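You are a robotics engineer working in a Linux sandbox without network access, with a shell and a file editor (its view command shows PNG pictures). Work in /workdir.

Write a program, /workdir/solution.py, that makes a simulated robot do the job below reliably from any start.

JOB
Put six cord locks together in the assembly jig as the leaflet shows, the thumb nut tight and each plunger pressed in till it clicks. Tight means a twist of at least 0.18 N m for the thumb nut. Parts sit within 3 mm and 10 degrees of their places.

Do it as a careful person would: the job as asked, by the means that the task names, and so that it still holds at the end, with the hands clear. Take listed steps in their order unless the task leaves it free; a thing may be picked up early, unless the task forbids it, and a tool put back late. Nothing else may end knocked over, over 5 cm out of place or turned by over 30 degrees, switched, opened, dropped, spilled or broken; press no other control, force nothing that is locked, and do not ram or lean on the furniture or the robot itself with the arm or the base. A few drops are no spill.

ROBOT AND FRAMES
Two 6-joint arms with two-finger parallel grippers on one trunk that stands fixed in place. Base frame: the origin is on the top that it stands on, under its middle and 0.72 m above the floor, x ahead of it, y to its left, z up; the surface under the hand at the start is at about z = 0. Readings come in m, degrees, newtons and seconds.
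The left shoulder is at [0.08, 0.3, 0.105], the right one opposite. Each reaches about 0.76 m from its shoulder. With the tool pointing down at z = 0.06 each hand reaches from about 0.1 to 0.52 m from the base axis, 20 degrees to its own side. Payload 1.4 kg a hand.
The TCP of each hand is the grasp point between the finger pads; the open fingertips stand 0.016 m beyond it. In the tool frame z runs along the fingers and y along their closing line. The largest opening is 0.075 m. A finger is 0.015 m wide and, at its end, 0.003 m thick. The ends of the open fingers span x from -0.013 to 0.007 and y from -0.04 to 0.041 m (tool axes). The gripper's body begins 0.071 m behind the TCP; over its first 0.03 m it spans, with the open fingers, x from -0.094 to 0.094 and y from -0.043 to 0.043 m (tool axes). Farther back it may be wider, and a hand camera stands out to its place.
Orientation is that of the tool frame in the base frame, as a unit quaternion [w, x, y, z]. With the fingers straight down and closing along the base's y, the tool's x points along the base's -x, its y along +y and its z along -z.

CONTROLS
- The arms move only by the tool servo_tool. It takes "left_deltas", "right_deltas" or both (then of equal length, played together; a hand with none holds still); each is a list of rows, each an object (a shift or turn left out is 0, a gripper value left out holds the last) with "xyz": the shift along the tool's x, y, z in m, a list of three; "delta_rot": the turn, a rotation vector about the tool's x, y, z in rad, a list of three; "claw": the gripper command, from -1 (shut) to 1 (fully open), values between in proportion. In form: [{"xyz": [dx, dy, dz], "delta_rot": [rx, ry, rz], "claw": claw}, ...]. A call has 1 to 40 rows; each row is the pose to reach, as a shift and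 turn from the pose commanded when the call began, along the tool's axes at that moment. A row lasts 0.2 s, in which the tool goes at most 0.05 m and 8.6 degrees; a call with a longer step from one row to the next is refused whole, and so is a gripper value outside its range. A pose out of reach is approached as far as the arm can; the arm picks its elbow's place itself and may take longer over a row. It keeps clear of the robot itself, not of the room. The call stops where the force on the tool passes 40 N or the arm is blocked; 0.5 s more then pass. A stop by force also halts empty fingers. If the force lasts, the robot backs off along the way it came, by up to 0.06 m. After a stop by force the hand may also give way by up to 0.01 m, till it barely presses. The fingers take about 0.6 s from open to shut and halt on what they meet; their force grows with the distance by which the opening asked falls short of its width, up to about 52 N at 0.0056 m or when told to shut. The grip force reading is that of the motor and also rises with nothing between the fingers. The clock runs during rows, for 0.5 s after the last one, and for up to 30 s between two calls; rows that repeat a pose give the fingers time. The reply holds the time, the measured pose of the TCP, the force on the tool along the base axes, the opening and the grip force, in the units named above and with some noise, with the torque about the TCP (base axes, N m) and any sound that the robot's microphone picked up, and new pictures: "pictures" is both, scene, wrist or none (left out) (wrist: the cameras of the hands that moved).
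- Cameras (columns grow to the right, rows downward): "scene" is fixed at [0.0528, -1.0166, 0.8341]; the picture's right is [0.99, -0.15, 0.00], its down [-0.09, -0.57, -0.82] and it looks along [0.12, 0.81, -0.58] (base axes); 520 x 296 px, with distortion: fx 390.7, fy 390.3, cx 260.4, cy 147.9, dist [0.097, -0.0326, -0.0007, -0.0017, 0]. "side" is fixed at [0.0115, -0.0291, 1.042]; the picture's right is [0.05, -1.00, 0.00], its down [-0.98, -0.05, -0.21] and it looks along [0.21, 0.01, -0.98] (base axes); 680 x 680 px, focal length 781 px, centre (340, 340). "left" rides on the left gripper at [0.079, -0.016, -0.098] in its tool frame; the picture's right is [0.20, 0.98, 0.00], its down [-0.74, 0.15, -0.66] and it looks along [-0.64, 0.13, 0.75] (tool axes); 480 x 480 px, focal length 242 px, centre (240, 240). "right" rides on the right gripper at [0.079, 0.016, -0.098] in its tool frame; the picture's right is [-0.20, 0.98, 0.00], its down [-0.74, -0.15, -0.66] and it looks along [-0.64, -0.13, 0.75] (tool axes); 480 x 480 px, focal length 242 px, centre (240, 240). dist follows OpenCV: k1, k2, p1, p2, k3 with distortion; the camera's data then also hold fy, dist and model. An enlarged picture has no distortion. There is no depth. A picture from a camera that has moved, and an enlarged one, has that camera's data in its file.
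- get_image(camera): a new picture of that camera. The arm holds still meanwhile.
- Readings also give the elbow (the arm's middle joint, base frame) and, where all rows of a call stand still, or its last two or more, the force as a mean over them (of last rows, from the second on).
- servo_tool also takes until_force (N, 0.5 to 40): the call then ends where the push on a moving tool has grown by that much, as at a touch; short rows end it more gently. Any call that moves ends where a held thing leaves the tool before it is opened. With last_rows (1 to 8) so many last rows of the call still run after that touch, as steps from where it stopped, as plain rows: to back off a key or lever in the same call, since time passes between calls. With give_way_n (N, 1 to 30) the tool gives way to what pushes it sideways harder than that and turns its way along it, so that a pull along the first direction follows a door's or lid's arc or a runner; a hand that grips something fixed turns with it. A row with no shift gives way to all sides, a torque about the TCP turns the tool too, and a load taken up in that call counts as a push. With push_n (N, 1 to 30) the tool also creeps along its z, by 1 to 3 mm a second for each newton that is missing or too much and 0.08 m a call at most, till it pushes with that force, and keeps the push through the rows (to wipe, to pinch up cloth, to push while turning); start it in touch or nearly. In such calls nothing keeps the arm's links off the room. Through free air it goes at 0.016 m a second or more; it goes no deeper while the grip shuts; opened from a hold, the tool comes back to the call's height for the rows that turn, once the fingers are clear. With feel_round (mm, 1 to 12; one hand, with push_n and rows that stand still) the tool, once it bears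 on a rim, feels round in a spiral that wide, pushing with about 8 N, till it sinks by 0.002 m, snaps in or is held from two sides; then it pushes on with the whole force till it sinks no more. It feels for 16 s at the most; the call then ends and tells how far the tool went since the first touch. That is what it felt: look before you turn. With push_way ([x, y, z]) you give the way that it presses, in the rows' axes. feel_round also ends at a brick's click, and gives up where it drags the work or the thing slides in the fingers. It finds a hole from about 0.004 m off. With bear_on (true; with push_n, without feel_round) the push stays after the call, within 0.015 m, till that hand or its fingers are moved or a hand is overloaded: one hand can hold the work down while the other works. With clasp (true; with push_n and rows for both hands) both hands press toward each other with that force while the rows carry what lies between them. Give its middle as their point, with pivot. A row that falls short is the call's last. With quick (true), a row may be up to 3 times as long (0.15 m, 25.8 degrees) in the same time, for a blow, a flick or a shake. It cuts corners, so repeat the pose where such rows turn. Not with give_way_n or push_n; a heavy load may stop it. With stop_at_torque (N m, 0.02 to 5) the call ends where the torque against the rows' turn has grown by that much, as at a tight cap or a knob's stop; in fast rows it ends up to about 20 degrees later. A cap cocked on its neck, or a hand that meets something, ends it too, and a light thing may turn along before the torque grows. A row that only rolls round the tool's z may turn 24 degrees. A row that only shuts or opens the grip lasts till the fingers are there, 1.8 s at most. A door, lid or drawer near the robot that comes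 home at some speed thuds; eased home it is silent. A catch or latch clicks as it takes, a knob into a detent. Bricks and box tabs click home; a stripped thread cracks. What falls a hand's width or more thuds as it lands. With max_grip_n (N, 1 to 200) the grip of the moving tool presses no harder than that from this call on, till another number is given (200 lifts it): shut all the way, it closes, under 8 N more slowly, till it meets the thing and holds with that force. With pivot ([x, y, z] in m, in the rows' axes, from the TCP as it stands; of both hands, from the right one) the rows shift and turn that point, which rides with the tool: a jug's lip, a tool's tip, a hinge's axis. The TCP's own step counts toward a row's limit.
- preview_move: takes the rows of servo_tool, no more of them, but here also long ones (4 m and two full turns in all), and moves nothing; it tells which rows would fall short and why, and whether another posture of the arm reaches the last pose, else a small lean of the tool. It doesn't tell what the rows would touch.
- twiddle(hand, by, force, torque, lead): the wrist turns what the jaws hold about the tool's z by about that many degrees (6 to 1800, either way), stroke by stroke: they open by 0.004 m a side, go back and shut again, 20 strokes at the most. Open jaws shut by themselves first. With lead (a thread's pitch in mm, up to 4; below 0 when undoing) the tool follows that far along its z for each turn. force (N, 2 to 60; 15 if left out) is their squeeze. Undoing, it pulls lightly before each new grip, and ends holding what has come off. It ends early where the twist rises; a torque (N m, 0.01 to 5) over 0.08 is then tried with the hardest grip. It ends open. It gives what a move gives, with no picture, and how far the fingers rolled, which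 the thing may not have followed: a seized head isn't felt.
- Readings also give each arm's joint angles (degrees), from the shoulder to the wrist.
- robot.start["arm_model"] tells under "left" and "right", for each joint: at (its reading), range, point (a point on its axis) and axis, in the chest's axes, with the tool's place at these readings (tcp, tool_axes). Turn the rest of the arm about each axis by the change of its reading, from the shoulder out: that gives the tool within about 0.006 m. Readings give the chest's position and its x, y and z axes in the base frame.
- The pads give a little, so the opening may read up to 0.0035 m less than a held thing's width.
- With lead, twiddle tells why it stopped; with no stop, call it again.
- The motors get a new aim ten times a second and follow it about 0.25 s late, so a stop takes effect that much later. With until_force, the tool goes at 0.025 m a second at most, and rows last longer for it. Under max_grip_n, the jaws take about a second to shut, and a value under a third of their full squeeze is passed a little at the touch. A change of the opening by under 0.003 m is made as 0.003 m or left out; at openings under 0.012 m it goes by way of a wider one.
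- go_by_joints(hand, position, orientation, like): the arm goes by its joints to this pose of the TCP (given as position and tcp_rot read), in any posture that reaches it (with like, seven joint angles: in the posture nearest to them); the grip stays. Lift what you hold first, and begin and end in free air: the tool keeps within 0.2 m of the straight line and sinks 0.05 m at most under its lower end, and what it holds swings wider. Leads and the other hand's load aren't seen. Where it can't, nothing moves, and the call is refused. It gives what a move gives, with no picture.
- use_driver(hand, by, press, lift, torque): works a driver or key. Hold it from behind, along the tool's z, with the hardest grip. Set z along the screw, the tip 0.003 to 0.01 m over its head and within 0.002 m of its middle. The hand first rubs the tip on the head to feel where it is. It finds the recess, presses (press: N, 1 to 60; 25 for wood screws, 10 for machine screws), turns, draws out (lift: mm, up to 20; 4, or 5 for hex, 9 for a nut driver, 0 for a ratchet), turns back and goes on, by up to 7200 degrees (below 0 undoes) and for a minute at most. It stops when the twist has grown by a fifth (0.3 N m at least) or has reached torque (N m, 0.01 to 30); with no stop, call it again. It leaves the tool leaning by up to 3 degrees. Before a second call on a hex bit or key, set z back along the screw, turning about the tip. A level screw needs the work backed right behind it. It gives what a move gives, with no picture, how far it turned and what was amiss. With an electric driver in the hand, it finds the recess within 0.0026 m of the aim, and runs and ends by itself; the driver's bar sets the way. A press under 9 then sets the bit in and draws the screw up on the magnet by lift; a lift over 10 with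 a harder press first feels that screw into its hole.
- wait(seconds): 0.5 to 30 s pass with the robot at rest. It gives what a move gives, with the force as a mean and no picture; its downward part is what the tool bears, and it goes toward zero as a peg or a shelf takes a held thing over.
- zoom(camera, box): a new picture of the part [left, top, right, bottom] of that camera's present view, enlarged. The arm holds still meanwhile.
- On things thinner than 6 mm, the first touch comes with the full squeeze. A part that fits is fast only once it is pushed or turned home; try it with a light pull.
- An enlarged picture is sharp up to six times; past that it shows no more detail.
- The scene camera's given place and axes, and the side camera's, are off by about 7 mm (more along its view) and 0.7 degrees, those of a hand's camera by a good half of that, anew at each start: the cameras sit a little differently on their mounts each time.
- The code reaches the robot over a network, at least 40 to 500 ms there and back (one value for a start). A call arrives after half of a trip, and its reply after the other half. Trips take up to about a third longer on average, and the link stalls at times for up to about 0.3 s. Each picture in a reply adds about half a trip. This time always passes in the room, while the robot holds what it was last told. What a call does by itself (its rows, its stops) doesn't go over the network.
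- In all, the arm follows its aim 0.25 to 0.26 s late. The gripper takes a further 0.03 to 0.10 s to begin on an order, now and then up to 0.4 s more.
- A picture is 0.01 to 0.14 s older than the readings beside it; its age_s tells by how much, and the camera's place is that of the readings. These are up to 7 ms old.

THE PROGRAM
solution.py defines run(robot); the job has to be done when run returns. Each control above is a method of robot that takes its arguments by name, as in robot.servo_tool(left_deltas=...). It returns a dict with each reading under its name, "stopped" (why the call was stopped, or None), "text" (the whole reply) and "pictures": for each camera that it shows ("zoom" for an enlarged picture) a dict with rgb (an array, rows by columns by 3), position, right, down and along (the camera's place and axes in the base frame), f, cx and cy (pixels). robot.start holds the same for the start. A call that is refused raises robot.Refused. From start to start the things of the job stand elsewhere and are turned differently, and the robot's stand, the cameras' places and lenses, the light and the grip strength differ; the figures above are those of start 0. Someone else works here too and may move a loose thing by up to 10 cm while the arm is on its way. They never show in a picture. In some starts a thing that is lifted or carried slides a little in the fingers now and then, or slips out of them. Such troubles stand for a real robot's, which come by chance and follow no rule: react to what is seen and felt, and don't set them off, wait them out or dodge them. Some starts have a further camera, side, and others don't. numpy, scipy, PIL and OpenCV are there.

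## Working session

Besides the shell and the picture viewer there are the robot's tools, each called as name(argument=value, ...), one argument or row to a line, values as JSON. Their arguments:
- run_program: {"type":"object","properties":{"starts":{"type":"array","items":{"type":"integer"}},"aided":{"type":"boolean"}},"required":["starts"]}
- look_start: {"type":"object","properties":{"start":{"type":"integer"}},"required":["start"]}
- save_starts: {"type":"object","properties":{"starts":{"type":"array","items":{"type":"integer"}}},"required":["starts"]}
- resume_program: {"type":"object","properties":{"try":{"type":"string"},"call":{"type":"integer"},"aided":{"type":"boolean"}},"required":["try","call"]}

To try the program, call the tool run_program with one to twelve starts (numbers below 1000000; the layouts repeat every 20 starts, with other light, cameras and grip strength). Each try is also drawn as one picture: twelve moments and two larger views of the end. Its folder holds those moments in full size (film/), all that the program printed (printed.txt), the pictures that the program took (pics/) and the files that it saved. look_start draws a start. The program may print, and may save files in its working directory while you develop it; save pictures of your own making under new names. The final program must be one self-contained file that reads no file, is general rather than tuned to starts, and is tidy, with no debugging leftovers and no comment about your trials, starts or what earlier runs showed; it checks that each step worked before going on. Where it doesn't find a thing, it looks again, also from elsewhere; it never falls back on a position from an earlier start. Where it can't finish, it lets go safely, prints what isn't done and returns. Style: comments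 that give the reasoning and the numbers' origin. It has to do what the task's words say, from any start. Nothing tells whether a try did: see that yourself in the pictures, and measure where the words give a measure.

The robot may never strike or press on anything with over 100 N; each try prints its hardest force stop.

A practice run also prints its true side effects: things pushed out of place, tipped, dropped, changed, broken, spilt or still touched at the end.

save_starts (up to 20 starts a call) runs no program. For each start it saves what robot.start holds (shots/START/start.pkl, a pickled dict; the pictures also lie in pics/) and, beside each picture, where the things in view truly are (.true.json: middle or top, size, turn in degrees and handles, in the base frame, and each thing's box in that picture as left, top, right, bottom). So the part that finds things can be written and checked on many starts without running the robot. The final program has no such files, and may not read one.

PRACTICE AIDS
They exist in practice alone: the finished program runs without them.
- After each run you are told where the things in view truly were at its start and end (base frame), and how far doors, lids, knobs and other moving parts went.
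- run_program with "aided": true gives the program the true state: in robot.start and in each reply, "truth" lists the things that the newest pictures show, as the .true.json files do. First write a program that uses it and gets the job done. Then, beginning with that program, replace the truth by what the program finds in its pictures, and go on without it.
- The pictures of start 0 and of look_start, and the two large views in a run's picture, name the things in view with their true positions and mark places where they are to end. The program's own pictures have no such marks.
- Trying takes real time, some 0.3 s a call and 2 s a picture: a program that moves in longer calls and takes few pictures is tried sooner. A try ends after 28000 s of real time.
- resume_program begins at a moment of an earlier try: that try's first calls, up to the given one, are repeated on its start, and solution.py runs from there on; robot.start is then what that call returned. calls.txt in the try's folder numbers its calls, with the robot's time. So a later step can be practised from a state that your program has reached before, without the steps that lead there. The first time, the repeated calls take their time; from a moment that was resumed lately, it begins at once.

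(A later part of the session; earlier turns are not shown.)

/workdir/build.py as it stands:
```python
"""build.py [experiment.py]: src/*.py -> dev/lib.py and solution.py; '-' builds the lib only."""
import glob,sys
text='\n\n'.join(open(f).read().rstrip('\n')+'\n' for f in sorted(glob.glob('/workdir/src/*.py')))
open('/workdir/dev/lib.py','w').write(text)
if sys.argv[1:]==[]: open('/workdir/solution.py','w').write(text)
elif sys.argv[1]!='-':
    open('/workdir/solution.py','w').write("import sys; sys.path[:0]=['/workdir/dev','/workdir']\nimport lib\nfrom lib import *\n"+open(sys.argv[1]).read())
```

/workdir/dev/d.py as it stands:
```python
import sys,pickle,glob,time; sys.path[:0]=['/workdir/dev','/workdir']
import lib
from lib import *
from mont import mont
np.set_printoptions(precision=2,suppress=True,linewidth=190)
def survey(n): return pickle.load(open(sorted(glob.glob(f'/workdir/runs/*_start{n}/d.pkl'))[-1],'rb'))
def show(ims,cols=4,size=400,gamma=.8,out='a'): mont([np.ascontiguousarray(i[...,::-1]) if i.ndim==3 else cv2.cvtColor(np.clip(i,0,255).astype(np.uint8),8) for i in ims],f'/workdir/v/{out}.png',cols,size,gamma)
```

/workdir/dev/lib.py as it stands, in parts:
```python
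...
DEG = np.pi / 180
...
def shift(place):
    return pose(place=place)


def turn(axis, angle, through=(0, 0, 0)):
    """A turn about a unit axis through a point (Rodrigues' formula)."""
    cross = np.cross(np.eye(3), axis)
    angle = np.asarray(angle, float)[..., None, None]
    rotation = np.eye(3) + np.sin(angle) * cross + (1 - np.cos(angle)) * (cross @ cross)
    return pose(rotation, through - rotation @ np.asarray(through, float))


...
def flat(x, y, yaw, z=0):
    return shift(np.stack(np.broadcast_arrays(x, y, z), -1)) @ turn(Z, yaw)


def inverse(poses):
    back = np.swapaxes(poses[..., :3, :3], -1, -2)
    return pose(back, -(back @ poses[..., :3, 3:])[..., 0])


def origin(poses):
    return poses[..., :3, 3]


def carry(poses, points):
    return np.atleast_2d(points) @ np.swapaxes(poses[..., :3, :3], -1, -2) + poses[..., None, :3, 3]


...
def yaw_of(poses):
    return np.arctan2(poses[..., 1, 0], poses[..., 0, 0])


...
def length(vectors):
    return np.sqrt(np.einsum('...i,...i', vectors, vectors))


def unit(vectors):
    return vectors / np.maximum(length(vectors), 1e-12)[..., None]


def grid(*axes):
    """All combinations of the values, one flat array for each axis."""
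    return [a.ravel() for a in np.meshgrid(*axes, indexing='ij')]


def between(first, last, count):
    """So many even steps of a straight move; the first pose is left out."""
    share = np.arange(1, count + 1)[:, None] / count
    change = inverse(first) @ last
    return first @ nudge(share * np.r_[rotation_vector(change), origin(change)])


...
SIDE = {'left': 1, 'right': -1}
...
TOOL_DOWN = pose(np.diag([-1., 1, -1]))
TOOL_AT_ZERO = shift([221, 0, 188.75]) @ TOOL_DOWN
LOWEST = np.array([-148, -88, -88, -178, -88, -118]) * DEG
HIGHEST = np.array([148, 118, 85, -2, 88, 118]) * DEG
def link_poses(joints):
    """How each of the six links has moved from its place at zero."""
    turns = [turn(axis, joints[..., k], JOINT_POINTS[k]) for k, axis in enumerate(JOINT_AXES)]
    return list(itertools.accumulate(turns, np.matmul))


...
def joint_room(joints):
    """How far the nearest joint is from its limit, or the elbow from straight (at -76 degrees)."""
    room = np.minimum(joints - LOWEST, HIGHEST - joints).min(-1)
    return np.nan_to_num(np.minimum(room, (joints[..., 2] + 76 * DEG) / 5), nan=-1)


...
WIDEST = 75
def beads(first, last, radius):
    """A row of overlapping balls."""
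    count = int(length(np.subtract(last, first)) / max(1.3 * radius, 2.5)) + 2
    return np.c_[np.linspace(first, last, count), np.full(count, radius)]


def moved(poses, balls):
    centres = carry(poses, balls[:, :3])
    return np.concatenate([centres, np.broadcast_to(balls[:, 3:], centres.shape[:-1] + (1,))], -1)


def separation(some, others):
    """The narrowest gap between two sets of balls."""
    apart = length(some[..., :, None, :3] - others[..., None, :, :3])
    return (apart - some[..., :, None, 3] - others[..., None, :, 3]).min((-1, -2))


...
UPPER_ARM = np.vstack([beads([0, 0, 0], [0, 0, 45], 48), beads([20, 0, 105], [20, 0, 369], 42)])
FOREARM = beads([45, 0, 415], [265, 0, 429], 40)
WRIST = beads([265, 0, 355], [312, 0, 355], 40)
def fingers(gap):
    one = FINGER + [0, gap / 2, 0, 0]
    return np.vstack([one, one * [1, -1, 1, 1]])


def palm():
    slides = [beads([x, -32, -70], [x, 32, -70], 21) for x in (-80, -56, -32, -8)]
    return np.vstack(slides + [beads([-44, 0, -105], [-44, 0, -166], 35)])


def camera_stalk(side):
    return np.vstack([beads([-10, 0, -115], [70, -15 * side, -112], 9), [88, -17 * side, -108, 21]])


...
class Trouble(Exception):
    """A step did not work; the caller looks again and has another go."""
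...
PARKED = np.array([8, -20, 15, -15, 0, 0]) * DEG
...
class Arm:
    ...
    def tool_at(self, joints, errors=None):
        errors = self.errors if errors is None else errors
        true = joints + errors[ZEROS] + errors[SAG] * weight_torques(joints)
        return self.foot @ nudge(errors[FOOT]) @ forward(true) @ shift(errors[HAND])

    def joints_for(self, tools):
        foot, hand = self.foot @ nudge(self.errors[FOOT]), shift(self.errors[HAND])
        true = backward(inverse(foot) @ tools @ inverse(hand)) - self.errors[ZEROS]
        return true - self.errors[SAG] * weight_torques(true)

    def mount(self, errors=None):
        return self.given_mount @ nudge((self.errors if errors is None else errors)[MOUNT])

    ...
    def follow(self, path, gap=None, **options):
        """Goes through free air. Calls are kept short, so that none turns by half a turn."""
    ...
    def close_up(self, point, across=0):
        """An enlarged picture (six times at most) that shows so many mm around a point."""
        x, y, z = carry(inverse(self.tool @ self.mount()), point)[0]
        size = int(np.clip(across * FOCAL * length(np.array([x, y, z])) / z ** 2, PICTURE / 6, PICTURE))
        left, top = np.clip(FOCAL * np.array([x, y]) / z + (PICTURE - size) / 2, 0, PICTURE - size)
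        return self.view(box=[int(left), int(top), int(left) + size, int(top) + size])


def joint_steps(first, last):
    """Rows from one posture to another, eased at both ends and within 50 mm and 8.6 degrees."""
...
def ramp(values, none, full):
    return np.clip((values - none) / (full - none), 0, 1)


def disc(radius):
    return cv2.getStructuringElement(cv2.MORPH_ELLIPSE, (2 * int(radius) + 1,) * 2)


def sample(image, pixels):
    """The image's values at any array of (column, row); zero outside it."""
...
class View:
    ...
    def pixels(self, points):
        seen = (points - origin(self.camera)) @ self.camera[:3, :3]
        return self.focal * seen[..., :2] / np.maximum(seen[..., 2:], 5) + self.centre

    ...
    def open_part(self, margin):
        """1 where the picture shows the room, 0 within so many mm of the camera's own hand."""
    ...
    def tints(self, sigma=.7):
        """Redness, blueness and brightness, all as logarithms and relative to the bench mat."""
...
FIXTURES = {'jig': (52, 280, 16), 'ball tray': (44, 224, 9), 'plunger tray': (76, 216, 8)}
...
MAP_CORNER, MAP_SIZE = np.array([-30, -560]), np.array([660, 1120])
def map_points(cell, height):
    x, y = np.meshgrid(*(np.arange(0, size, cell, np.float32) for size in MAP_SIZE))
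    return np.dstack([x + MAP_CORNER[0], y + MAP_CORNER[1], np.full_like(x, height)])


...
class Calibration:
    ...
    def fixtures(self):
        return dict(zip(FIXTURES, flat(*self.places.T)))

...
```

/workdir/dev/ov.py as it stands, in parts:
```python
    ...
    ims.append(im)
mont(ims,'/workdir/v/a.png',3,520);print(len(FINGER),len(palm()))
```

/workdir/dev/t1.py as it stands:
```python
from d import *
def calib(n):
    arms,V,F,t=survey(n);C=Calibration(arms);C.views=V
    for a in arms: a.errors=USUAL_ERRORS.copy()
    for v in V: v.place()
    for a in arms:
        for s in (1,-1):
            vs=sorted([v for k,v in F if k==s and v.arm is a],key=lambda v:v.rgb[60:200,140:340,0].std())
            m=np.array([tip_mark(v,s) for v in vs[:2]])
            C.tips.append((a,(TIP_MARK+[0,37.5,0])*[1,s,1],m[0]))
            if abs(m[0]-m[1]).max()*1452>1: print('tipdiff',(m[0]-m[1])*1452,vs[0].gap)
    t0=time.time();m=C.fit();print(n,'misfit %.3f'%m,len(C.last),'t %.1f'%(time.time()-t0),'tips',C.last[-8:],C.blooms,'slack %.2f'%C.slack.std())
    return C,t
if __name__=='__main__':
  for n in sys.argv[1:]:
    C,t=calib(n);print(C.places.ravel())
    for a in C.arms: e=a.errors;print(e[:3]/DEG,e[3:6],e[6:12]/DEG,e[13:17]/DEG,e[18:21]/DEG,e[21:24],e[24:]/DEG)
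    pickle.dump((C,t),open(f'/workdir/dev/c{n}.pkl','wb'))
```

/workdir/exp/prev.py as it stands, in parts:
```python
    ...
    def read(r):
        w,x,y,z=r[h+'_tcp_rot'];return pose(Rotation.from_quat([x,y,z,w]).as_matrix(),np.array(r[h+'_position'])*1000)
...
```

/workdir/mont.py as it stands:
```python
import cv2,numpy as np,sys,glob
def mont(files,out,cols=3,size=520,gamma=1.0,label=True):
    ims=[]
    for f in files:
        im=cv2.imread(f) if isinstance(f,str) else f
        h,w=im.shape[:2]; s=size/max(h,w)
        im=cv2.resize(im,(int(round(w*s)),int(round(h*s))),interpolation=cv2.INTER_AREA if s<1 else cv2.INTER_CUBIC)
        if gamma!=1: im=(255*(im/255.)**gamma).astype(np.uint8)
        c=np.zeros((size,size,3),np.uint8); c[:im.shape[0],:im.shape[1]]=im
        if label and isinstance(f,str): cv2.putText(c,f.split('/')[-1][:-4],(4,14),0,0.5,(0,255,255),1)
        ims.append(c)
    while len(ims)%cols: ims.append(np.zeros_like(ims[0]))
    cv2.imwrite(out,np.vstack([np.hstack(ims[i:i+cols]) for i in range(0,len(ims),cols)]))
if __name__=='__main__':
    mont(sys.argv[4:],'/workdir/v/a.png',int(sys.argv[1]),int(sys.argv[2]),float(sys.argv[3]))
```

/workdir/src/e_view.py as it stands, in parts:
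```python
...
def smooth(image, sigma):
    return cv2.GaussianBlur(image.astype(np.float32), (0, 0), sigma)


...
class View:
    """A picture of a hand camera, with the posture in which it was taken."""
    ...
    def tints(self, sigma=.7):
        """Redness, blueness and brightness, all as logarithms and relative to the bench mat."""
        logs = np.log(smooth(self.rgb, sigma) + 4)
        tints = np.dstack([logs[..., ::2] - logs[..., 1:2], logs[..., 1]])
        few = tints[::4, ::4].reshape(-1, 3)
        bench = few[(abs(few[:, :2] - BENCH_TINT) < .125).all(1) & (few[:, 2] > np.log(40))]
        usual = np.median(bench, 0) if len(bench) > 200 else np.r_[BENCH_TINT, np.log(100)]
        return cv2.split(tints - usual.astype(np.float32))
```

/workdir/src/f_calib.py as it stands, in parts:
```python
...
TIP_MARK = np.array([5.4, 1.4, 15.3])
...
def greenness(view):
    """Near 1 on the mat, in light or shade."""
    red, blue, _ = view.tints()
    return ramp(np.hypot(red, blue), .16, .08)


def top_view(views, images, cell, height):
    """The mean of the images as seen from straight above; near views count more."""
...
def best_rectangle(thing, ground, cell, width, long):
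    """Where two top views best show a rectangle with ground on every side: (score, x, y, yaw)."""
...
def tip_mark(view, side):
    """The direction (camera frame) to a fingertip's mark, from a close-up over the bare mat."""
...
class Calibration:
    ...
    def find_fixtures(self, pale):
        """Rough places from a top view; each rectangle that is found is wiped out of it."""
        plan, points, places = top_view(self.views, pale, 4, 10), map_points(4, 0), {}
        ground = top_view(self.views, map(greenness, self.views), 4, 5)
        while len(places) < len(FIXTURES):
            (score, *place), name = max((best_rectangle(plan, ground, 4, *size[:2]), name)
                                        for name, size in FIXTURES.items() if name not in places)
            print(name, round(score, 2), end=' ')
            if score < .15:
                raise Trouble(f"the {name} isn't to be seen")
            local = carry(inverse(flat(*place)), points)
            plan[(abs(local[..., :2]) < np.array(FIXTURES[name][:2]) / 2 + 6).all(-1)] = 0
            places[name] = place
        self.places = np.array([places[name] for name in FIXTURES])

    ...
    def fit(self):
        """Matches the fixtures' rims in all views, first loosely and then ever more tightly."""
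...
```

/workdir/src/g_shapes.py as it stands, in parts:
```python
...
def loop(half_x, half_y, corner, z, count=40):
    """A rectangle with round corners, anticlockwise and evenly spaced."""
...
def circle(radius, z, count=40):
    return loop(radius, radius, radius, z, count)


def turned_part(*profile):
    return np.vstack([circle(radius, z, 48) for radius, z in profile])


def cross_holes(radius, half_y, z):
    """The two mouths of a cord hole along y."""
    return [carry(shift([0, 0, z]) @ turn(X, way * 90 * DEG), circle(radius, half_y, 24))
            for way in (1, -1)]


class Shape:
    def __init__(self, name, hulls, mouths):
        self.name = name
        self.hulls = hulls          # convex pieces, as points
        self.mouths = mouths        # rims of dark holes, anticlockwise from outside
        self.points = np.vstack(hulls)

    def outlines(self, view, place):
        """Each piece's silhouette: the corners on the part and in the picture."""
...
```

```bash
cd /workdir && cat >> src/g_shapes.py <<'E'


def ball_shape():
    """From the ball's middle: a 22 mm sphere with a flat foot, two flats and the socket's collar."""
    sphere = turned_part(*[(11 * np.cos(a), 11 * np.sin(a)) for a in np.linspace(-1.14, .87, 19)])
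    sphere[:, 1] = np.clip(sphere[:, 1], -9, 9)
    return Shape('ball', [sphere, turned_part((7, 8.4), (7, COLLAR))],
                 [loop(5.25, 4.15, 2, COLLAR)] + cross_holes(3, 9, 1))


COLLAR = 10.5       # the socket's mouth above the ball's middle
STEM, PLUNGER_LENGTH = 13.6, 21.2
POCKETS = np.array([-105, -73, -41, 41, 73, 105])   # along the jig and the bar, from the stud
PINS = np.array([-128, 128])

BALL = ball_shape()
PLUNGER = Shape('plunger',      # from the end of its stem
                [np.vstack([loop(5.05, 3.85, 2.1, z, 60) for z in (0, STEM)]),
                 turned_part((6.3, STEM), (6.3, 19.7), (4.6, 20.7), (1, PLUNGER_LENGTH))], [])
SPRING = Shape('spring', [turned_part((3.5, -5), (3.5, 5))], [])
NUT = Shape('thumb nut',        # from the face of its hub
            [turned_part((8, 0), (8, 6)), turned_part((13, 6), (13, 15.3), (12.3, 16))],
            [circle(3.2, 16)])
BAR = Shape('keeper bar',       # from the middle of its top
            [np.vstack([loop(18, 138, .1, z, 312) for z in (0, -11)])], [])
E
cat > src/i_scene.py <<'E'
# ---------------------------------------------------------------------------------------------
# What stands where, and how much room an arm has
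# ---------------------------------------------------------------------------------------------

MAST = np.vstack([beads([0, 0, 0], [0, 0, 40], 54), beads([0, 0, 100], [0, 0, 600], 24)])
TUBE_HEIGHT = 74        # the sample tubes are 66 mm high, and nothing else near them is higher
LEAFLET_LEAN = .35      # mm back for each mm up; the stands lean a little more than that


def solid(place, half_x, half_y, corner, top):
    """An upright block with round corners, as one row of numbers."""
    return np.r_[origin(place)[:2], yaw_of(place), half_x, half_y, corner, top]


def beside(solids, points):
    """The level distance from each point to each block; negative inside."""
    x, y, yaw, half_x, half_y, corner, _ = np.atleast_2d(solids).T
    dx, dy = points[..., :1] - x, points[..., 1:2] - y
    u = abs(dx * np.cos(yaw) + dy * np.sin(yaw)) - half_x + corner
    v = abs(dy * np.cos(yaw) - dx * np.sin(yaw)) - half_y + corner
    return np.hypot(np.maximum(u, 0), np.maximum(v, 0)) + np.minimum(np.maximum(u, v), 0) - corner


def solid_around(points):
    (x, y), size, angle = cv2.minAreaRect(points[:, :2].astype(np.float32))
    half = np.array(size) / 2
    blocks = [solid(flat(x, y, angle * DEG), *half, share * half.min(), points[:, 2].max())
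              for share in (1, .5, 0)]
    return next(block for block in blocks if beside(block, points).max() < .8)


def distance_field(occupied):
    """For each cell of 2 mm, how far it is outside the occupied cells (negative inside)."""
    out, within = (cv2.distanceTransform(m.astype(np.uint8), cv2.DIST_L2, 5) for m in (~occupied, occupied))
    return np.clip(2 * (out - within), -99, 99)


class Part:
    def __init__(self, shape, place):
        self.shape, self.place = shape, place
        self.fitted = False     # sits where the leaflet wants it
        self.failures = 0

    @property
    def middle(self):
        return carry(self.place, self.shape.middle)[0]

    @property
    def solids(self):
        return [solid_around(carry(self.place, hull)) for hull in self.shape.hulls]


class Scene:
    def __init__(self, fixtures):
        self.fixtures, self.parts = fixtures, []
        self.tubes = self.walls = None

    @property
    def jig(self):
        return self.fixtures['jig']

    def solids(self, without=None):
        """The jig with its tabs, posts, pins and stud, the trays, the arms' plates, the parts."""
        rows = [solid(self.fixtures[name], width / 2, long / 2, 0, top)
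                for name, (width, long, top) in FIXTURES.items()]
        on_jig = [(0, 10, 10, 10, 27), (0, 3, 3, 3, 46)]
        for end in (-1, 1):
            on_jig += [(128 * end, 6.5, 6.5, 6.5, 27), (128 * end, 3, 3, 3, 38),
                       (150 * end, 12, 10, 0, 5), (150 * end, 5, 5, 5, 8)]
            rows.append(solid(flat(60, 300 * end, 0), 35, 101, 0, 5))
        rows += [solid(self.jig @ shift(y * Y), *rest) for y, *rest in on_jig]
        return np.array(rows + [s for part in self.parts if part is not without for s in part.solids])

    def map_tall_things(self, views):
        """Whatever hides the mat from every view at 50 mm height stands at least that high."""
        points = map_points(2, 50)
        hidden = (least_unlike_mat(views, points) > .11) & (beside(self.solids(), points).min(-1) > 2)
        tall = cv2.morphologyEx(hidden.astype(np.uint8), cv2.MORPH_OPEN, disc(6))
        # Wide patches that run off the far side of the map are the leaflets' stands and the wall.
        _, labels = cv2.connectedComponents(cv2.morphologyEx(tall, cv2.MORPH_OPEN, disc(16)))
        walls = cv2.dilate(np.isin(labels, labels[:, -1][labels[:, -1] > 0]).astype(np.uint8), disc(10))
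        self.tubes = distance_field((tall > 0) & (walls == 0))
        feet = (least_unlike_mat(views, map_points(2, 0)) > .11).astype(np.uint8) & walls
        self.walls = distance_field(cv2.morphologyEx(feet, cv2.MORPH_OPEN, np.ones((17, 17))) > 0)

    def room(self, balls, solids):
        """How far each set of balls stays off everything. Heights are surer than level places,
        and touching a top does no harm, so a gap above something counts threefold."""
        x, y, z, radius = np.moveaxis(balls, -1, 0)
        low = z - radius

        def off(field, x):
            cells = (np.stack([x, y], -1) - MAP_CORNER) / 2
            return sample(field, np.clip(cells, 0, MAP_SIZE / 2 - 1)) - radius - 4

        own = np.minimum(np.hypot(x - 40, abs(y) - 300) - 75, np.hypot(x, y) - 65) < radius
        tubes = np.where(own, 99, np.maximum(off(self.tubes, x), low - TUBE_HEIGHT))
        gaps = np.minimum(np.minimum(tubes, off(self.walls, x - LEAFLET_LEAN * z)),
                          6 * (low - radius / 6))
        for block in solids:
            near = (low < block[6] + 5) & (np.hypot(x - block[0], y - block[1]) - radius
                                           < np.hypot(block[3], block[4]) + 15)
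            if near.any():
                level, above = beside(block, balls[near])[:, 0], z[near] - block[6]
                gap = np.hypot(np.maximum(level, 0), np.maximum(above, 0)) - radius[near]
                gap += np.minimum(np.maximum(level, above), 0)
                gaps[near] = np.minimum(gaps[near], np.maximum(gap, 3 * (above - radius[near])))
        return np.minimum(gaps.min(-1), 15)


def least_unlike_mat(views, points):
    """For each point, the least that any view's colour there differs from the mat's; 1 if unseen."""
    least = np.ones(points.shape[:-1], np.float32)
    for view in views:
        near = length(points - origin(view.camera)) < 420
        red, blue, _ = view.tints()
        likeness = np.maximum(1 - np.hypot(red, blue), .1) * view.open_part(3)
        least[near] = np.minimum(least[near], 1 - sample(likeness, view.pixels(points[near])))
    return least


def arm_balls(arm, joints):
    """The palm, the camera's stalk, the wrist with the forearm, and the upper arm with its foot."""
    links = [arm.foot @ link for link in link_poses(joints)]
    tool = links[5] @ TOOL_AT_ZERO
    return (moved(tool, np.vstack([palm(), [-20, 0, -20, 30]])), moved(tool, camera_stalk(arm.side)),
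            np.concatenate([moved(links[3], WRIST), moved(links[2], FOREARM)], -2),
            np.concatenate([moved(links[0], UPPER_ARM[:2]), moved(links[1], UPPER_ARM[2:])], -2))


def body_room(arm, joints):
    """Room to the robot itself. preview_move shows that the robot keeps its palm up to 50 mm off
    its upper arm and 20 mm off the mast; the gaps are scaled so that 10 is always enough."""
    hand, camera, forearm, upper_arm = arm_balls(arm, joints)
    other = np.vstack(arm_balls(arm, PARKED * arm.mirror)) * [1, -1, 1, 1]
    moving = np.concatenate([hand[..., ::2, :], camera[..., -1:, :], forearm], -2)
    return np.min([(separation(hand, upper_arm) - 10) / 4, separation(camera, upper_arm) + 3,
                   separation(moving, MAST) / 2.5, separation(moving, other[::2]) - 25], 0)
E
cat > src/j_plan.py <<'E'
# ---------------------------------------------------------------------------------------------
# Planning: ways, viewpoints, grasps
# ---------------------------------------------------------------------------------------------

NO_LOAD = np.zeros((0, 4))


def arm_room(scene, solids, arm, joints, gap, load=NO_LOAD):
    """The room that the whole arm and its load have in each posture; -99 where it is out of reach."""
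    room = np.full(len(joints), -99.)
    possible = joint_room(joints) > 2 * DEG
    if possible.any():
        joints = joints[possible]
        hand = np.vstack([fingers(gap), palm(), camera_stalk(arm.side), load])
        balls = np.concatenate([moved(arm.tool_at(joints), hand), arm_balls(arm, joints)[2]], -2)
        room[possible] = np.minimum(scene.room(balls, solids), body_room(arm, joints))
    return room


def plan_way(scene, solids, arm, goal, gap, load=NO_LOAD):
    """The lowest clear way to a posture: up by the shoulder, across, and down again.
    What is carried low doesn't bounce far if it slips."""
    start, ways = np.clip(arm.joints, LOWEST + 2.1 * DEG, HIGHEST - 2.1 * DEG), []
    enough = min(10, arm_room(scene, solids, arm, np.array([start, goal]), gap, load).min() - 1)
    drawn_in = np.r_[(start[0] + goal[0]) / 2, PARKED[1:5], (start[5] + goal[5]) / 2]
    for detour, lift in itertools.product(([], [drawn_in], [PARKED * arm.mirror]), (0, 3, 6, 10, 15, 22)):
        rise = np.eye(6)[1] * -lift * DEG
        stops = [start] + ([start + rise] + detour + [goal + rise] if lift else detour) + [goal]
        way = np.vstack([joint_steps(a, b) for a, b in zip(stops, stops[1:])])
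        fine = np.linspace(way[:-1], way[1:], 4, endpoint=False).reshape(-1, 6)
        ways.append((arm_room(scene, solids, arm, fine, gap, load).min(), way))
        if ways[-1][0] >= enough:
            return way
    room, way = max(ways, key=lambda entry: entry[0])
    if room < min(enough, 2):
        raise Trouble(f'the {arm.hand} arm has no clear way')
    return way


def sight_cost(scene, cameras, point, earlier):
    """How poor a view of a point is: far, slanting, like an earlier one, or with things between."""
    rays = origin(cameras) - point
    slant = np.arccos(unit(rays)[:, 2]) / DEG
    cost = length(rays) / 30 + np.maximum(slant - 15, 0) / 5
    for camera in earlier:
        cost += 8 * ramp(length(unit(rays) - unit(origin(camera) - point)), .4, .2)
    line = point + unit(rays)[:, None] * np.r_[0:30:3, 30:100:8][:, None]
    solids = scene.solids()
    solids = solids[beside(solids, point) > 0]
    line = np.concatenate([line, np.ones(line.shape[:-1] + (1,))], -1)
    return cost + 8 * ramp(scene.room(line, solids), 6, -2)


def plan_look(scene, arms, point, earlier):
    """The arm and posture for a close, steep and open view of a point."""
    yaw, lean, ahead, below = grid(np.arange(0, 360, 20) * DEG, np.array([0, 15, 30]) * DEG,
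                                   [45, 0], [62, 85, 112])
    choices = []
    for arm in arms:
        outward = unit(np.cross(point - origin(arm.foot), Z))
        tools = (shift(point) @ turn(outward, lean) @ turn(Z, yaw) @ TOOL_DOWN
                 @ shift(-np.c_[ahead, 0 * ahead, below]))
        joints = arm.joints_for(tools)
        cost = sight_cost(scene, tools @ arm.mount(), point, earlier) + abs(joints - arm.joints).max(1)
        choices += [(c, arm, j) for c, j in zip(cost, joints) if joint_room(j) > 3 * DEG]
    solids = scene.solids()
    for _, arm, joints in sorted(choices, key=lambda choice: choice[0]):
        if arm_room(scene, solids, arm, joints[None], WIDEST)[0] >= 10:
            return arm, joints
    raise Trouble('no hand gets a view there')
E
python3 - <<'E'
s=open('/workdir/src/g_shapes.py').read()
s=s.replace("        self.points = np.vstack(hulls)\n","        self.points = np.vstack(hulls)\n        self.middle = (self.points.min(0) + self.points.max(0)) / 2\n")
open('/workdir/src/g_shapes.py','w').write(s)
E
python3 build.py - && cd dev && python3 t1.py 100 105 >/dev/null; cat > t3.py <<'E'
from d import *
ims=[]
for n in sys.argv[1:]:
    C,t=pickle.load(open(f'c{n}.pkl','rb'));t0=time.time();S=Scene(C.fixtures)
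    b=[x for x in t if 'bar' in x['name']][0];S.parts.append(Part(BAR,flat(b['centre'][0]*1e3,b['centre'][1]*1e3,0,11)))
    S.map_tall_things(C.views);print(time.time()-t0)
    f=lambda a:a.swapaxes(0,1)[::-1,::-1]
    for z in (50,64,80):
        m=np.clip(least_unlike_mat(C.views,map_points(2,z))*700,0,255).astype(np.uint8);im=cv2.cvtColor(m,8);im[abs(S.tubes)<3]=(0,0,255);im[abs(S.walls)<3]=(255,0,0);ims.append(f(im))
    t0=time.time();a,j=plan_look(S,C.arms,np.array([467,-262,5.]),[]);print(time.time()-t0,j/DEG);w=plan_way(S,S.solids(),a,j,75);print(time.time()-t0,len(w))
cv2.imwrite('/workdir/v/a.png',np.vstack([np.hstack(ims[i:i+3]) for i in range(0,len(ims),3)]))
E
python3 t3.py 100 105
```

```text
0.8083686828613281
0.059937477111816406 [ 17.82  24.74  -7.98 -17.04  -1.36 103.65]
0.07052445411682129 21
0.7465715408325195
0.02851104736328125 [ 17.87  25.3   -3.65 -21.86   0.01 102.25]
0.04995536804199219 31
```

View /workdir/v/a.png

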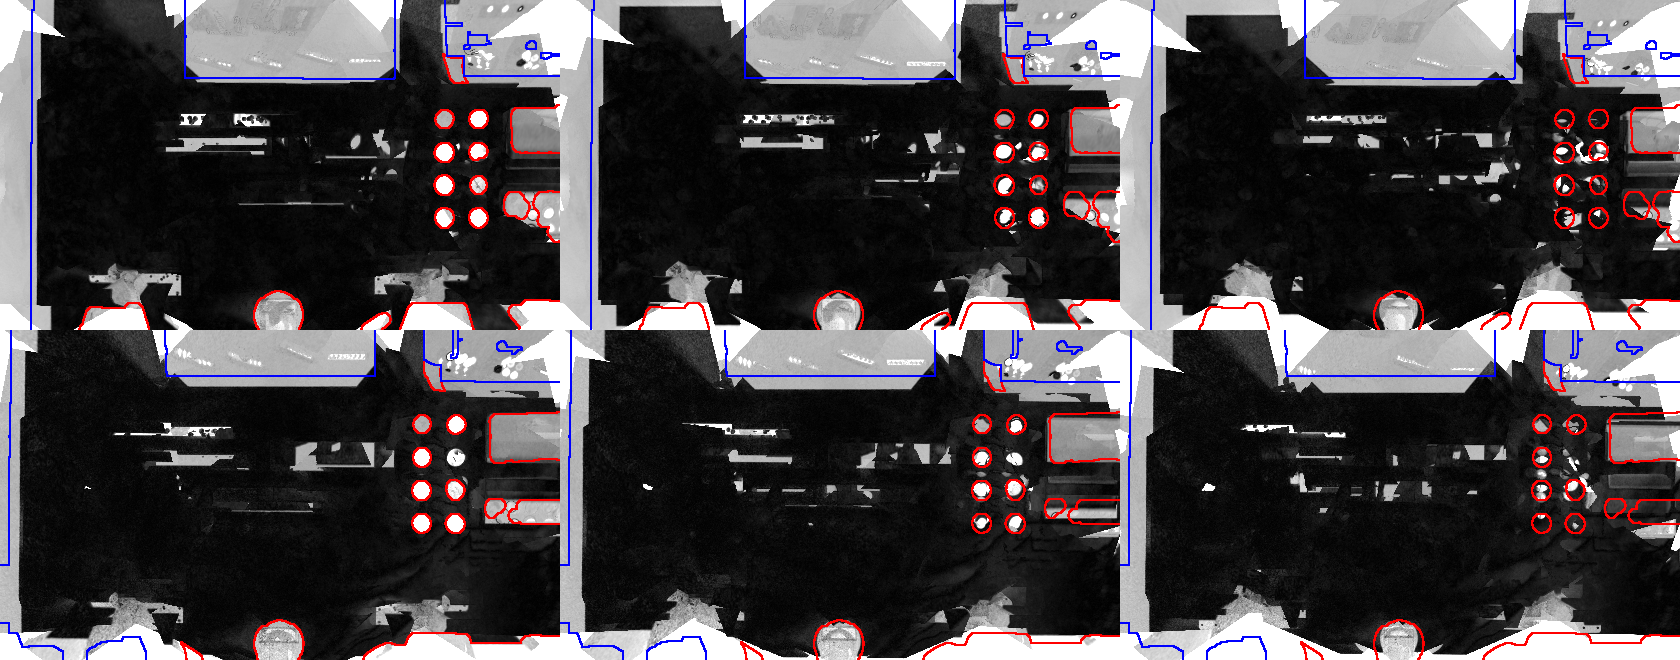

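```bash
cd /workdir && python3 - <<'E'
s=open('src/i_scene.py').read()
a=s.index('    def map_tall_things');b=s.index('    def room')
s=s[:a]+'''    def map_tall_things(self, views):
        """What hides the mat from every view, at the bench and 50 mm above it, is that high."""
        points = map_points(2, 0)
        unknown = (beside(self.solids(), points).min(-1) > 2) & (points[..., 0] > 60)
        feet, heads = ((unknown & (least_unlike_mat(views, points + z * Z) > .1)).astype(np.uint8)
                       for z in (2, 50))
        # Wide patches that run off the far side of the map are the leaflets' stands and the wall.
        wide = cv2.morphologyEx(feet, cv2.MORPH_OPEN, np.ones((17, 17)))
        _, labels = cv2.connectedComponents(wide)
        walls = np.isin(labels, labels[:, -1][labels[:, -1] > 0])
        self.walls = distance_field(walls)
        heads &= cv2.dilate(feet & (self.walls > 4), disc(8)) & (self.walls > 4)
        self.tubes = distance_field(cv2.morphologyEx(heads, cv2.MORPH_OPEN, disc(6)) > 0)

    def off_tall_things(self, points):
        cells = (points[..., :2] - MAP_CORNER) / 2
        return sample(np.minimum(self.tubes, self.walls), np.clip(cells, 0, MAP_SIZE / 2 - 1))

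'''+s[b:]
s=s.replace('''        own = np.minimum(np.hypot(x - 40, abs(y) - 300) - 75, np.hypot(x, y) - 65) < radius
        tubes = np.where(own, 99, np.maximum(off(self.tubes, x), low - TUBE_HEIGHT))
''','''        tubes = np.maximum(off(self.tubes, x), low - TUBE_HEIGHT)
''')
open('src/i_scene.py','w').write(s)
s=open('src/e_view.py').read()
s=s.replace("logs = np.log(smooth(self.rgb, sigma) + 4)","logs = np.log(smooth(self.rgb, sigma) + np.float32([3.9, 5, 4.4]))   # black counts as mat")
open('src/e_view.py','w').write(s)
s=open('src/f_calib.py').read()
s=s.replace("            print(name, round(score, 2), end=' ')\n","")
open('src/f_calib.py','w').write(s)
E
cat > src/k_bench.py <<'E'
# ---------------------------------------------------------------------------------------------
# Looking round the bench
# ---------------------------------------------------------------------------------------------

# Postures of the left arm (the right one mirrors them) from which its half of the bench is seen
# from several sides. In them and between them it stays 95 mm above the bench and off the stands.
SURVEY = np.array([
    [8, -30, 38, -14, 20, -60], [-42, -10, 34, -6, 28, -74], [-4, -24, 36, -8, 26, -80],
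    [-10, 22, 4, -24, 36, -90], [-42, 20, 0, -10, 42, -106], [-56, 40, -38, -6, 8, -52],
    [-74, -2, 24, -8, 10, -54], [-68, -36, 32, -14, 4, 100], [-18, -22, 38, -14, -20, 62],
    [4, -12, 40, -44, -42, 108], [-58, -4, 22, -26, -18, 94], [-34, 38, -38, -6, -8, 110],
    [2, 24, -6, -10, -40, 88], [12, 18, -2, -14, -14, 80]]) * DEG


class Bench:
    """The two arms and what they know of the bench. One arm works while the other is parked."""

    def __init__(self, robot):
        self.robot = robot
        self.arms = [Arm(robot, hand) for hand in SIDE]
        self.calibration = Calibration(self.arms)
        self.scene = None

    def travel(self, arm, joints, gap=None, load=NO_LOAD, without=None, **options):
        for other in self.arms:
            if other is not arm:
                self.park(other)
        way = plan_way(self.scene, self.scene.solids(without), arm, joints, arm.gap, load)
        arm.follow(way, gap, **options)

    def park(self, arm):
        parked = PARKED * arm.mirror
        if abs(arm.joints - parked).max() > 4 * DEG:
            arm.follow(plan_way(self.scene, self.scene.solids(), arm, parked, arm.gap)
                       if self.scene else joint_steps(arm.joints, parked))

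    def note_fingertips(self, view):
        """Takes a close-up of each open fingertip, the first time that bare mat lies behind it."""
        arm, tips = view.arm, self.calibration.tips
        green, light = greenness(view), view.tints()[2]
        for side in (1, -1):
            mark = (TIP_MARK + Y * arm.gap / 2) * [1, side, 1]
            if not any(tip[0] is arm and tip[1][1] * side > 0 for tip in tips):
                column, row = view.pixels(carry(view.tool, mark))[0].astype(int)
                window = np.s_[row - 40:row + 40, column - 40:column + 40]
                behind = view.open_part(5)[window] > 0
                if green[window][behind].mean() > .97 and light[window][behind].std() < .12:
                    tips.append((arm, mark, tip_mark(arm.close_up(carry(arm.tool, mark)), side)))

    def survey(self):
        views = []
        for arm in self.arms:
            self.park(arm)
        for arm in self.arms:
            for joints in SURVEY * arm.mirror:
                arm.follow(joint_steps(arm.joints, joints), WIDEST, pictures='wrist')
                views.append(View(arm, arm.reply['pictures'][arm.hand]))
                self.note_fingertips(views[-1])
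            arm.follow(joint_steps(arm.joints, PARKED * arm.mirror))
        return views

    def look(self, point, earlier=()):
        """A close-up of a point, from another side than the earlier cameras' if there are any."""
        for arm in self.arms:
            camera = arm.tool @ arm.mount()
            x, y, z = carry(inverse(camera), point)[0]
            in_picture = abs(x) < .8 * z and -.8 * z < y < -.28 * z     # clear above the fingers
            if in_picture and sight_cost(self.scene, camera[None], point, earlier)[0] < 10:
                return arm.close_up(point)
        arm, joints = plan_look(self.scene, self.arms, point, earlier)
        self.travel(arm, joints, WIDEST)
        return arm.close_up(point)

    def unexplained(self, marked):
        """The middles of the marked patches (a 1 mm map) that no known thing accounts for."""
        points = map_points(1, 6)[marked]
        left = np.zeros(marked.shape, np.uint8)
        left[marked] = ((beside(self.scene.solids(), points).min(1) > 1.5) & (length(points) > 56)
                        & (self.scene.off_tall_things(points) > 4))
        _, _, stats, middles = cv2.connectedComponentsWithStats(
            cv2.morphologyEx(left, cv2.MORPH_OPEN, np.ones((3, 3))))
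        return [np.r_[MAP_CORNER + middle, 6] for middle, area in zip(middles, stats[:, 4]) if area < 1500]
E
cat > exp/insp.py <<'E'
def run(robot):
    import pickle,time
    t0=time.time();B=Bench(robot);truth={}
    class Spy:
        Refused=robot.Refused
        def __getattr__(s,k):
            def f(**kw):
                r=getattr(robot,k)(**kw)
                for t in r.get('truth') or []: truth[(t['name'],tuple(np.round(t['centre'],3)))]=t
                return r
            return f
    for a in B.arms: a.robot=Spy()
    C=B.calibration;C.views=V=B.survey();t1=time.time();m=C.fit();S=B.scene=Scene(C.fixtures)
    blue=top_view(V,[ramp(v.tints()[1],.3,.45)*ramp(v.tints()[0],-.15,-.3) for v in V],2,11)
    sc,*pl=best_rectangle(blue,1-blue,2,36,276);S.parts.append(Part(BAR,flat(*pl,11)))
    S.map_tall_things(V)
    marked=least_unlike_mat(V,map_points(1,4))>.085
    spots=[p for p in B.unexplained(marked) if 0<p[0]<580 and abs(p[1])<520];n=len(spots)
    spots+=list(carry(S.fixtures['ball tray'],[[0,y,10] for y in range(-90,91,36)]))+list(carry(S.jig,[[0,-150,10],[0,150,10]]))
    Zs=[];E={}
    try:
      for side in (-1,1):
        for rep in range(2):
          todo=[k for k,p in enumerate(spots) if p[1]*side>0];at=np.array([300,400*side,0])
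          while todo:
            k=min(todo,key=lambda k:length(spots[k]-at));todo.remove(k);at=spots[k]
            try: v=B.look(at,E.get(k,[]))
            except Trouble as e: print(at.round(),e);continue
            E[k]=[v.camera];Zs.append((k,at,v))
    finally:
      for a in B.arms: a.robot=None;a.reply=None
      B.robot=None;pickle.dump((B,Zs,list(truth.values())),open('i.pkl','wb'))
    print('misfit %.2f tips %d blobs %d t %.0f %.0f'%(m,len(C.tips),n,t1-t0,time.time()-t0))
E
python3 build.py exp/insp.py
```

```text
(no output)
```

run_program(
  starts=[120,136],
  aided=true,
)

```text
start 120: the program ran to its end; ended at 333 s after 194 calls; force stops 0; side effects: none; picture: runs/015_start120/film.png
truly, at the start (base frame, m): keeper bar middle [0.39, 0.098, 0.006], turned -90.0 degrees; cord lock ball middle [0.442, 0.092, 0.01], turned -42.0 degrees; small spring middle [0.445, 0.021, 0.005], turned -56.0 degrees; cord lock ball middle [0.205, 0.182, 0.01], turned 73.0 degrees; small spring middle [0.33, 0.102, 0.01], turned -83.0 degrees; cord lock ball middle [0.233, 0.309, 0.01], turned 35.0 degrees; small spring middle [0.467, -0.262, 0.005], turned -94.0 degrees; cord lock ball middle [0.191, 0.134, 0.009], turned 77.0 degrees; small spring middle [0.154, 0.041, 0.005], turned -142.0 degrees; cord lock ball middle [0.337, -0.031, 0.01], turned -153.0 degrees; small spring middle [0.172, -0.201, 0.005], turned -19.0 degrees; cord lock ball middle [0.394, -0.177, 0.01], turned -115.0 degrees; small spring middle [0.255, -0.165, 0.005], turned 121.0 degrees; thumb nut middle [0.242, -0.21, 0.008], turned 103.0 degrees; loose plunger middle [0.148, 0.219, 0.006], turned -16.0 degrees; loose plunger middle [0.264, -0.024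, 0.006], turned 167.0 degrees
truly, at the end (base frame, m): keeper bar middle [0.39, 0.098, 0.006], turned -90.0 degrees; cord lock ball middle [0.442, 0.092, 0.01], turned -42.0 degrees; small spring middle [0.445, 0.021, 0.005], turned -56.0 degrees; cord lock ball middle [0.205, 0.182, 0.01], turned 73.0 degrees; small spring middle [0.33, 0.102, 0.01], turned -83.0 degrees; cord lock ball middle [0.233, 0.309, 0.01], turned 35.0 degrees; small spring middle [0.467, -0.262, 0.005], turned -94.0 degrees; cord lock ball middle [0.191, 0.134, 0.009], turned 77.0 degrees; small spring middle [0.154, 0.041, 0.005], turned -142.0 degrees; cord lock ball middle [0.337, -0.031, 0.01], turned -153.0 degrees; small spring middle [0.172, -0.201, 0.005], turned -19.0 degrees; cord lock ball middle [0.394, -0.177, 0.01], turned -115.0 degrees; small spring middle [0.255, -0.165, 0.005], turned 121.0 degrees; thumb nut middle [0.242, -0.21, 0.008], turned 103.0 degrees; loose plunger middle [0.148, 0.219, 0.006], turned -16.0 degrees; loose plunger middle [0.264, -0.024, 0.006], turned 167.0 degrees
[ 529. -440.    6.] no hand gets a view there
[  22. -302.    6.] no hand gets a view there
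[ 529. -440.    6.] no hand gets a view there
[  22. -302.    6.] no hand gets a view there
[ 22. 302.   6.] no hand gets a view there
[ 22. 313.   6.] no hand gets a view there
[ 22. 302.   6.] no hand gets a view there
[ 22. 313.   6.] no hand gets a view there
misfit 0.11 tips 2 blobs 37 t 52 187

start 136: the program ran to its end; ended at 334 s after 199 calls; force stops 0; side effects: none; picture: runs/015_start136/film.png
truly, at the start (base frame, m): keeper bar middle [0.44, 0.148, 0.006], turned -90.0 degrees; cord lock ball middle [0.312, 0.209, 0.01], turned 114.0 degrees; small spring middle [0.497, -0.193, 0.005], turned 39.0 degrees; cord lock ball middle [0.413, 0.321, 0.01], turned 140.0 degrees; small spring middle [0.447, -0.179, 0.005], turned -103.0 degrees; cord lock ball middle [0.225, 0.077, 0.01], turned -161.0 degrees; cord lock ball middle [0.344, 0.021, 0.01], turned -24.0 degrees; cord lock ball middle [0.451, -0.035, 0.01], turned -170.0 degrees; cord lock ball middle [0.158, 0.049, 0.01], turned -89.0 degrees; thumb nut middle [0.153, -0.172, 0.008], turned -83.0 degrees; loose plunger middle [0.261, 0.28, 0.006], turned 160.0 degrees; loose plunger middle [0.2, -0.042, 0.006], turned 131.0 degrees; loose plunger middle [0.448, -0.072, 0.006], turned 152.0 degrees; loose plunger middle [0.48, -0.226, 0.006], turned 116.0 degrees; loose plunger middle [0.499, -0.093, 0.006], turned -31.0 degrees; loose plunger middle [0.235, -0.217, 0.006], turned -108.0 degrees
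truly, at the end (base frame, m): keeper bar middle [0.44, 0.148, 0.006], turned -90.0 degrees; cord lock ball middle [0.312, 0.209, 0.01], turned 114.0 degrees; cord lock ball middle [0.413, 0.321, 0.01], turned 140.0 degrees; small spring middle [0.447, -0.179, 0.005], turned -103.0 degrees; cord lock ball middle [0.225, 0.077, 0.01], turned -161.0 degrees; small spring middle [0.309, -0.202, 0.005], turned -97.0 degrees; cord lock ball middle [0.344, 0.021, 0.01], turned -24.0 degrees; cord lock ball middle [0.451, -0.035, 0.01], turned -170.0 degrees; cord lock ball middle [0.158, 0.049, 0.01], turned -89.0 degrees; thumb nut middle [0.153, -0.172, 0.008], turned -83.0 degrees; loose plunger middle [0.261, 0.28, 0.006], turned 160.0 degrees; loose plunger middle [0.129, 0.001, 0.006], turned 44.0 degrees; loose plunger middle [0.448, -0.072, 0.006], turned 152.0 degrees; loose plunger middle [0.48, -0.226, 0.006], turned 116.0 degrees; loose plunger middle [0.499, -0.093, 0.006], turned -31.0 degrees; loose plunger middle [0.235, -0.217, 0.006], turned -108.0 degrees
misfit 0.08 tips 4 blobs 33 t 52 183
```

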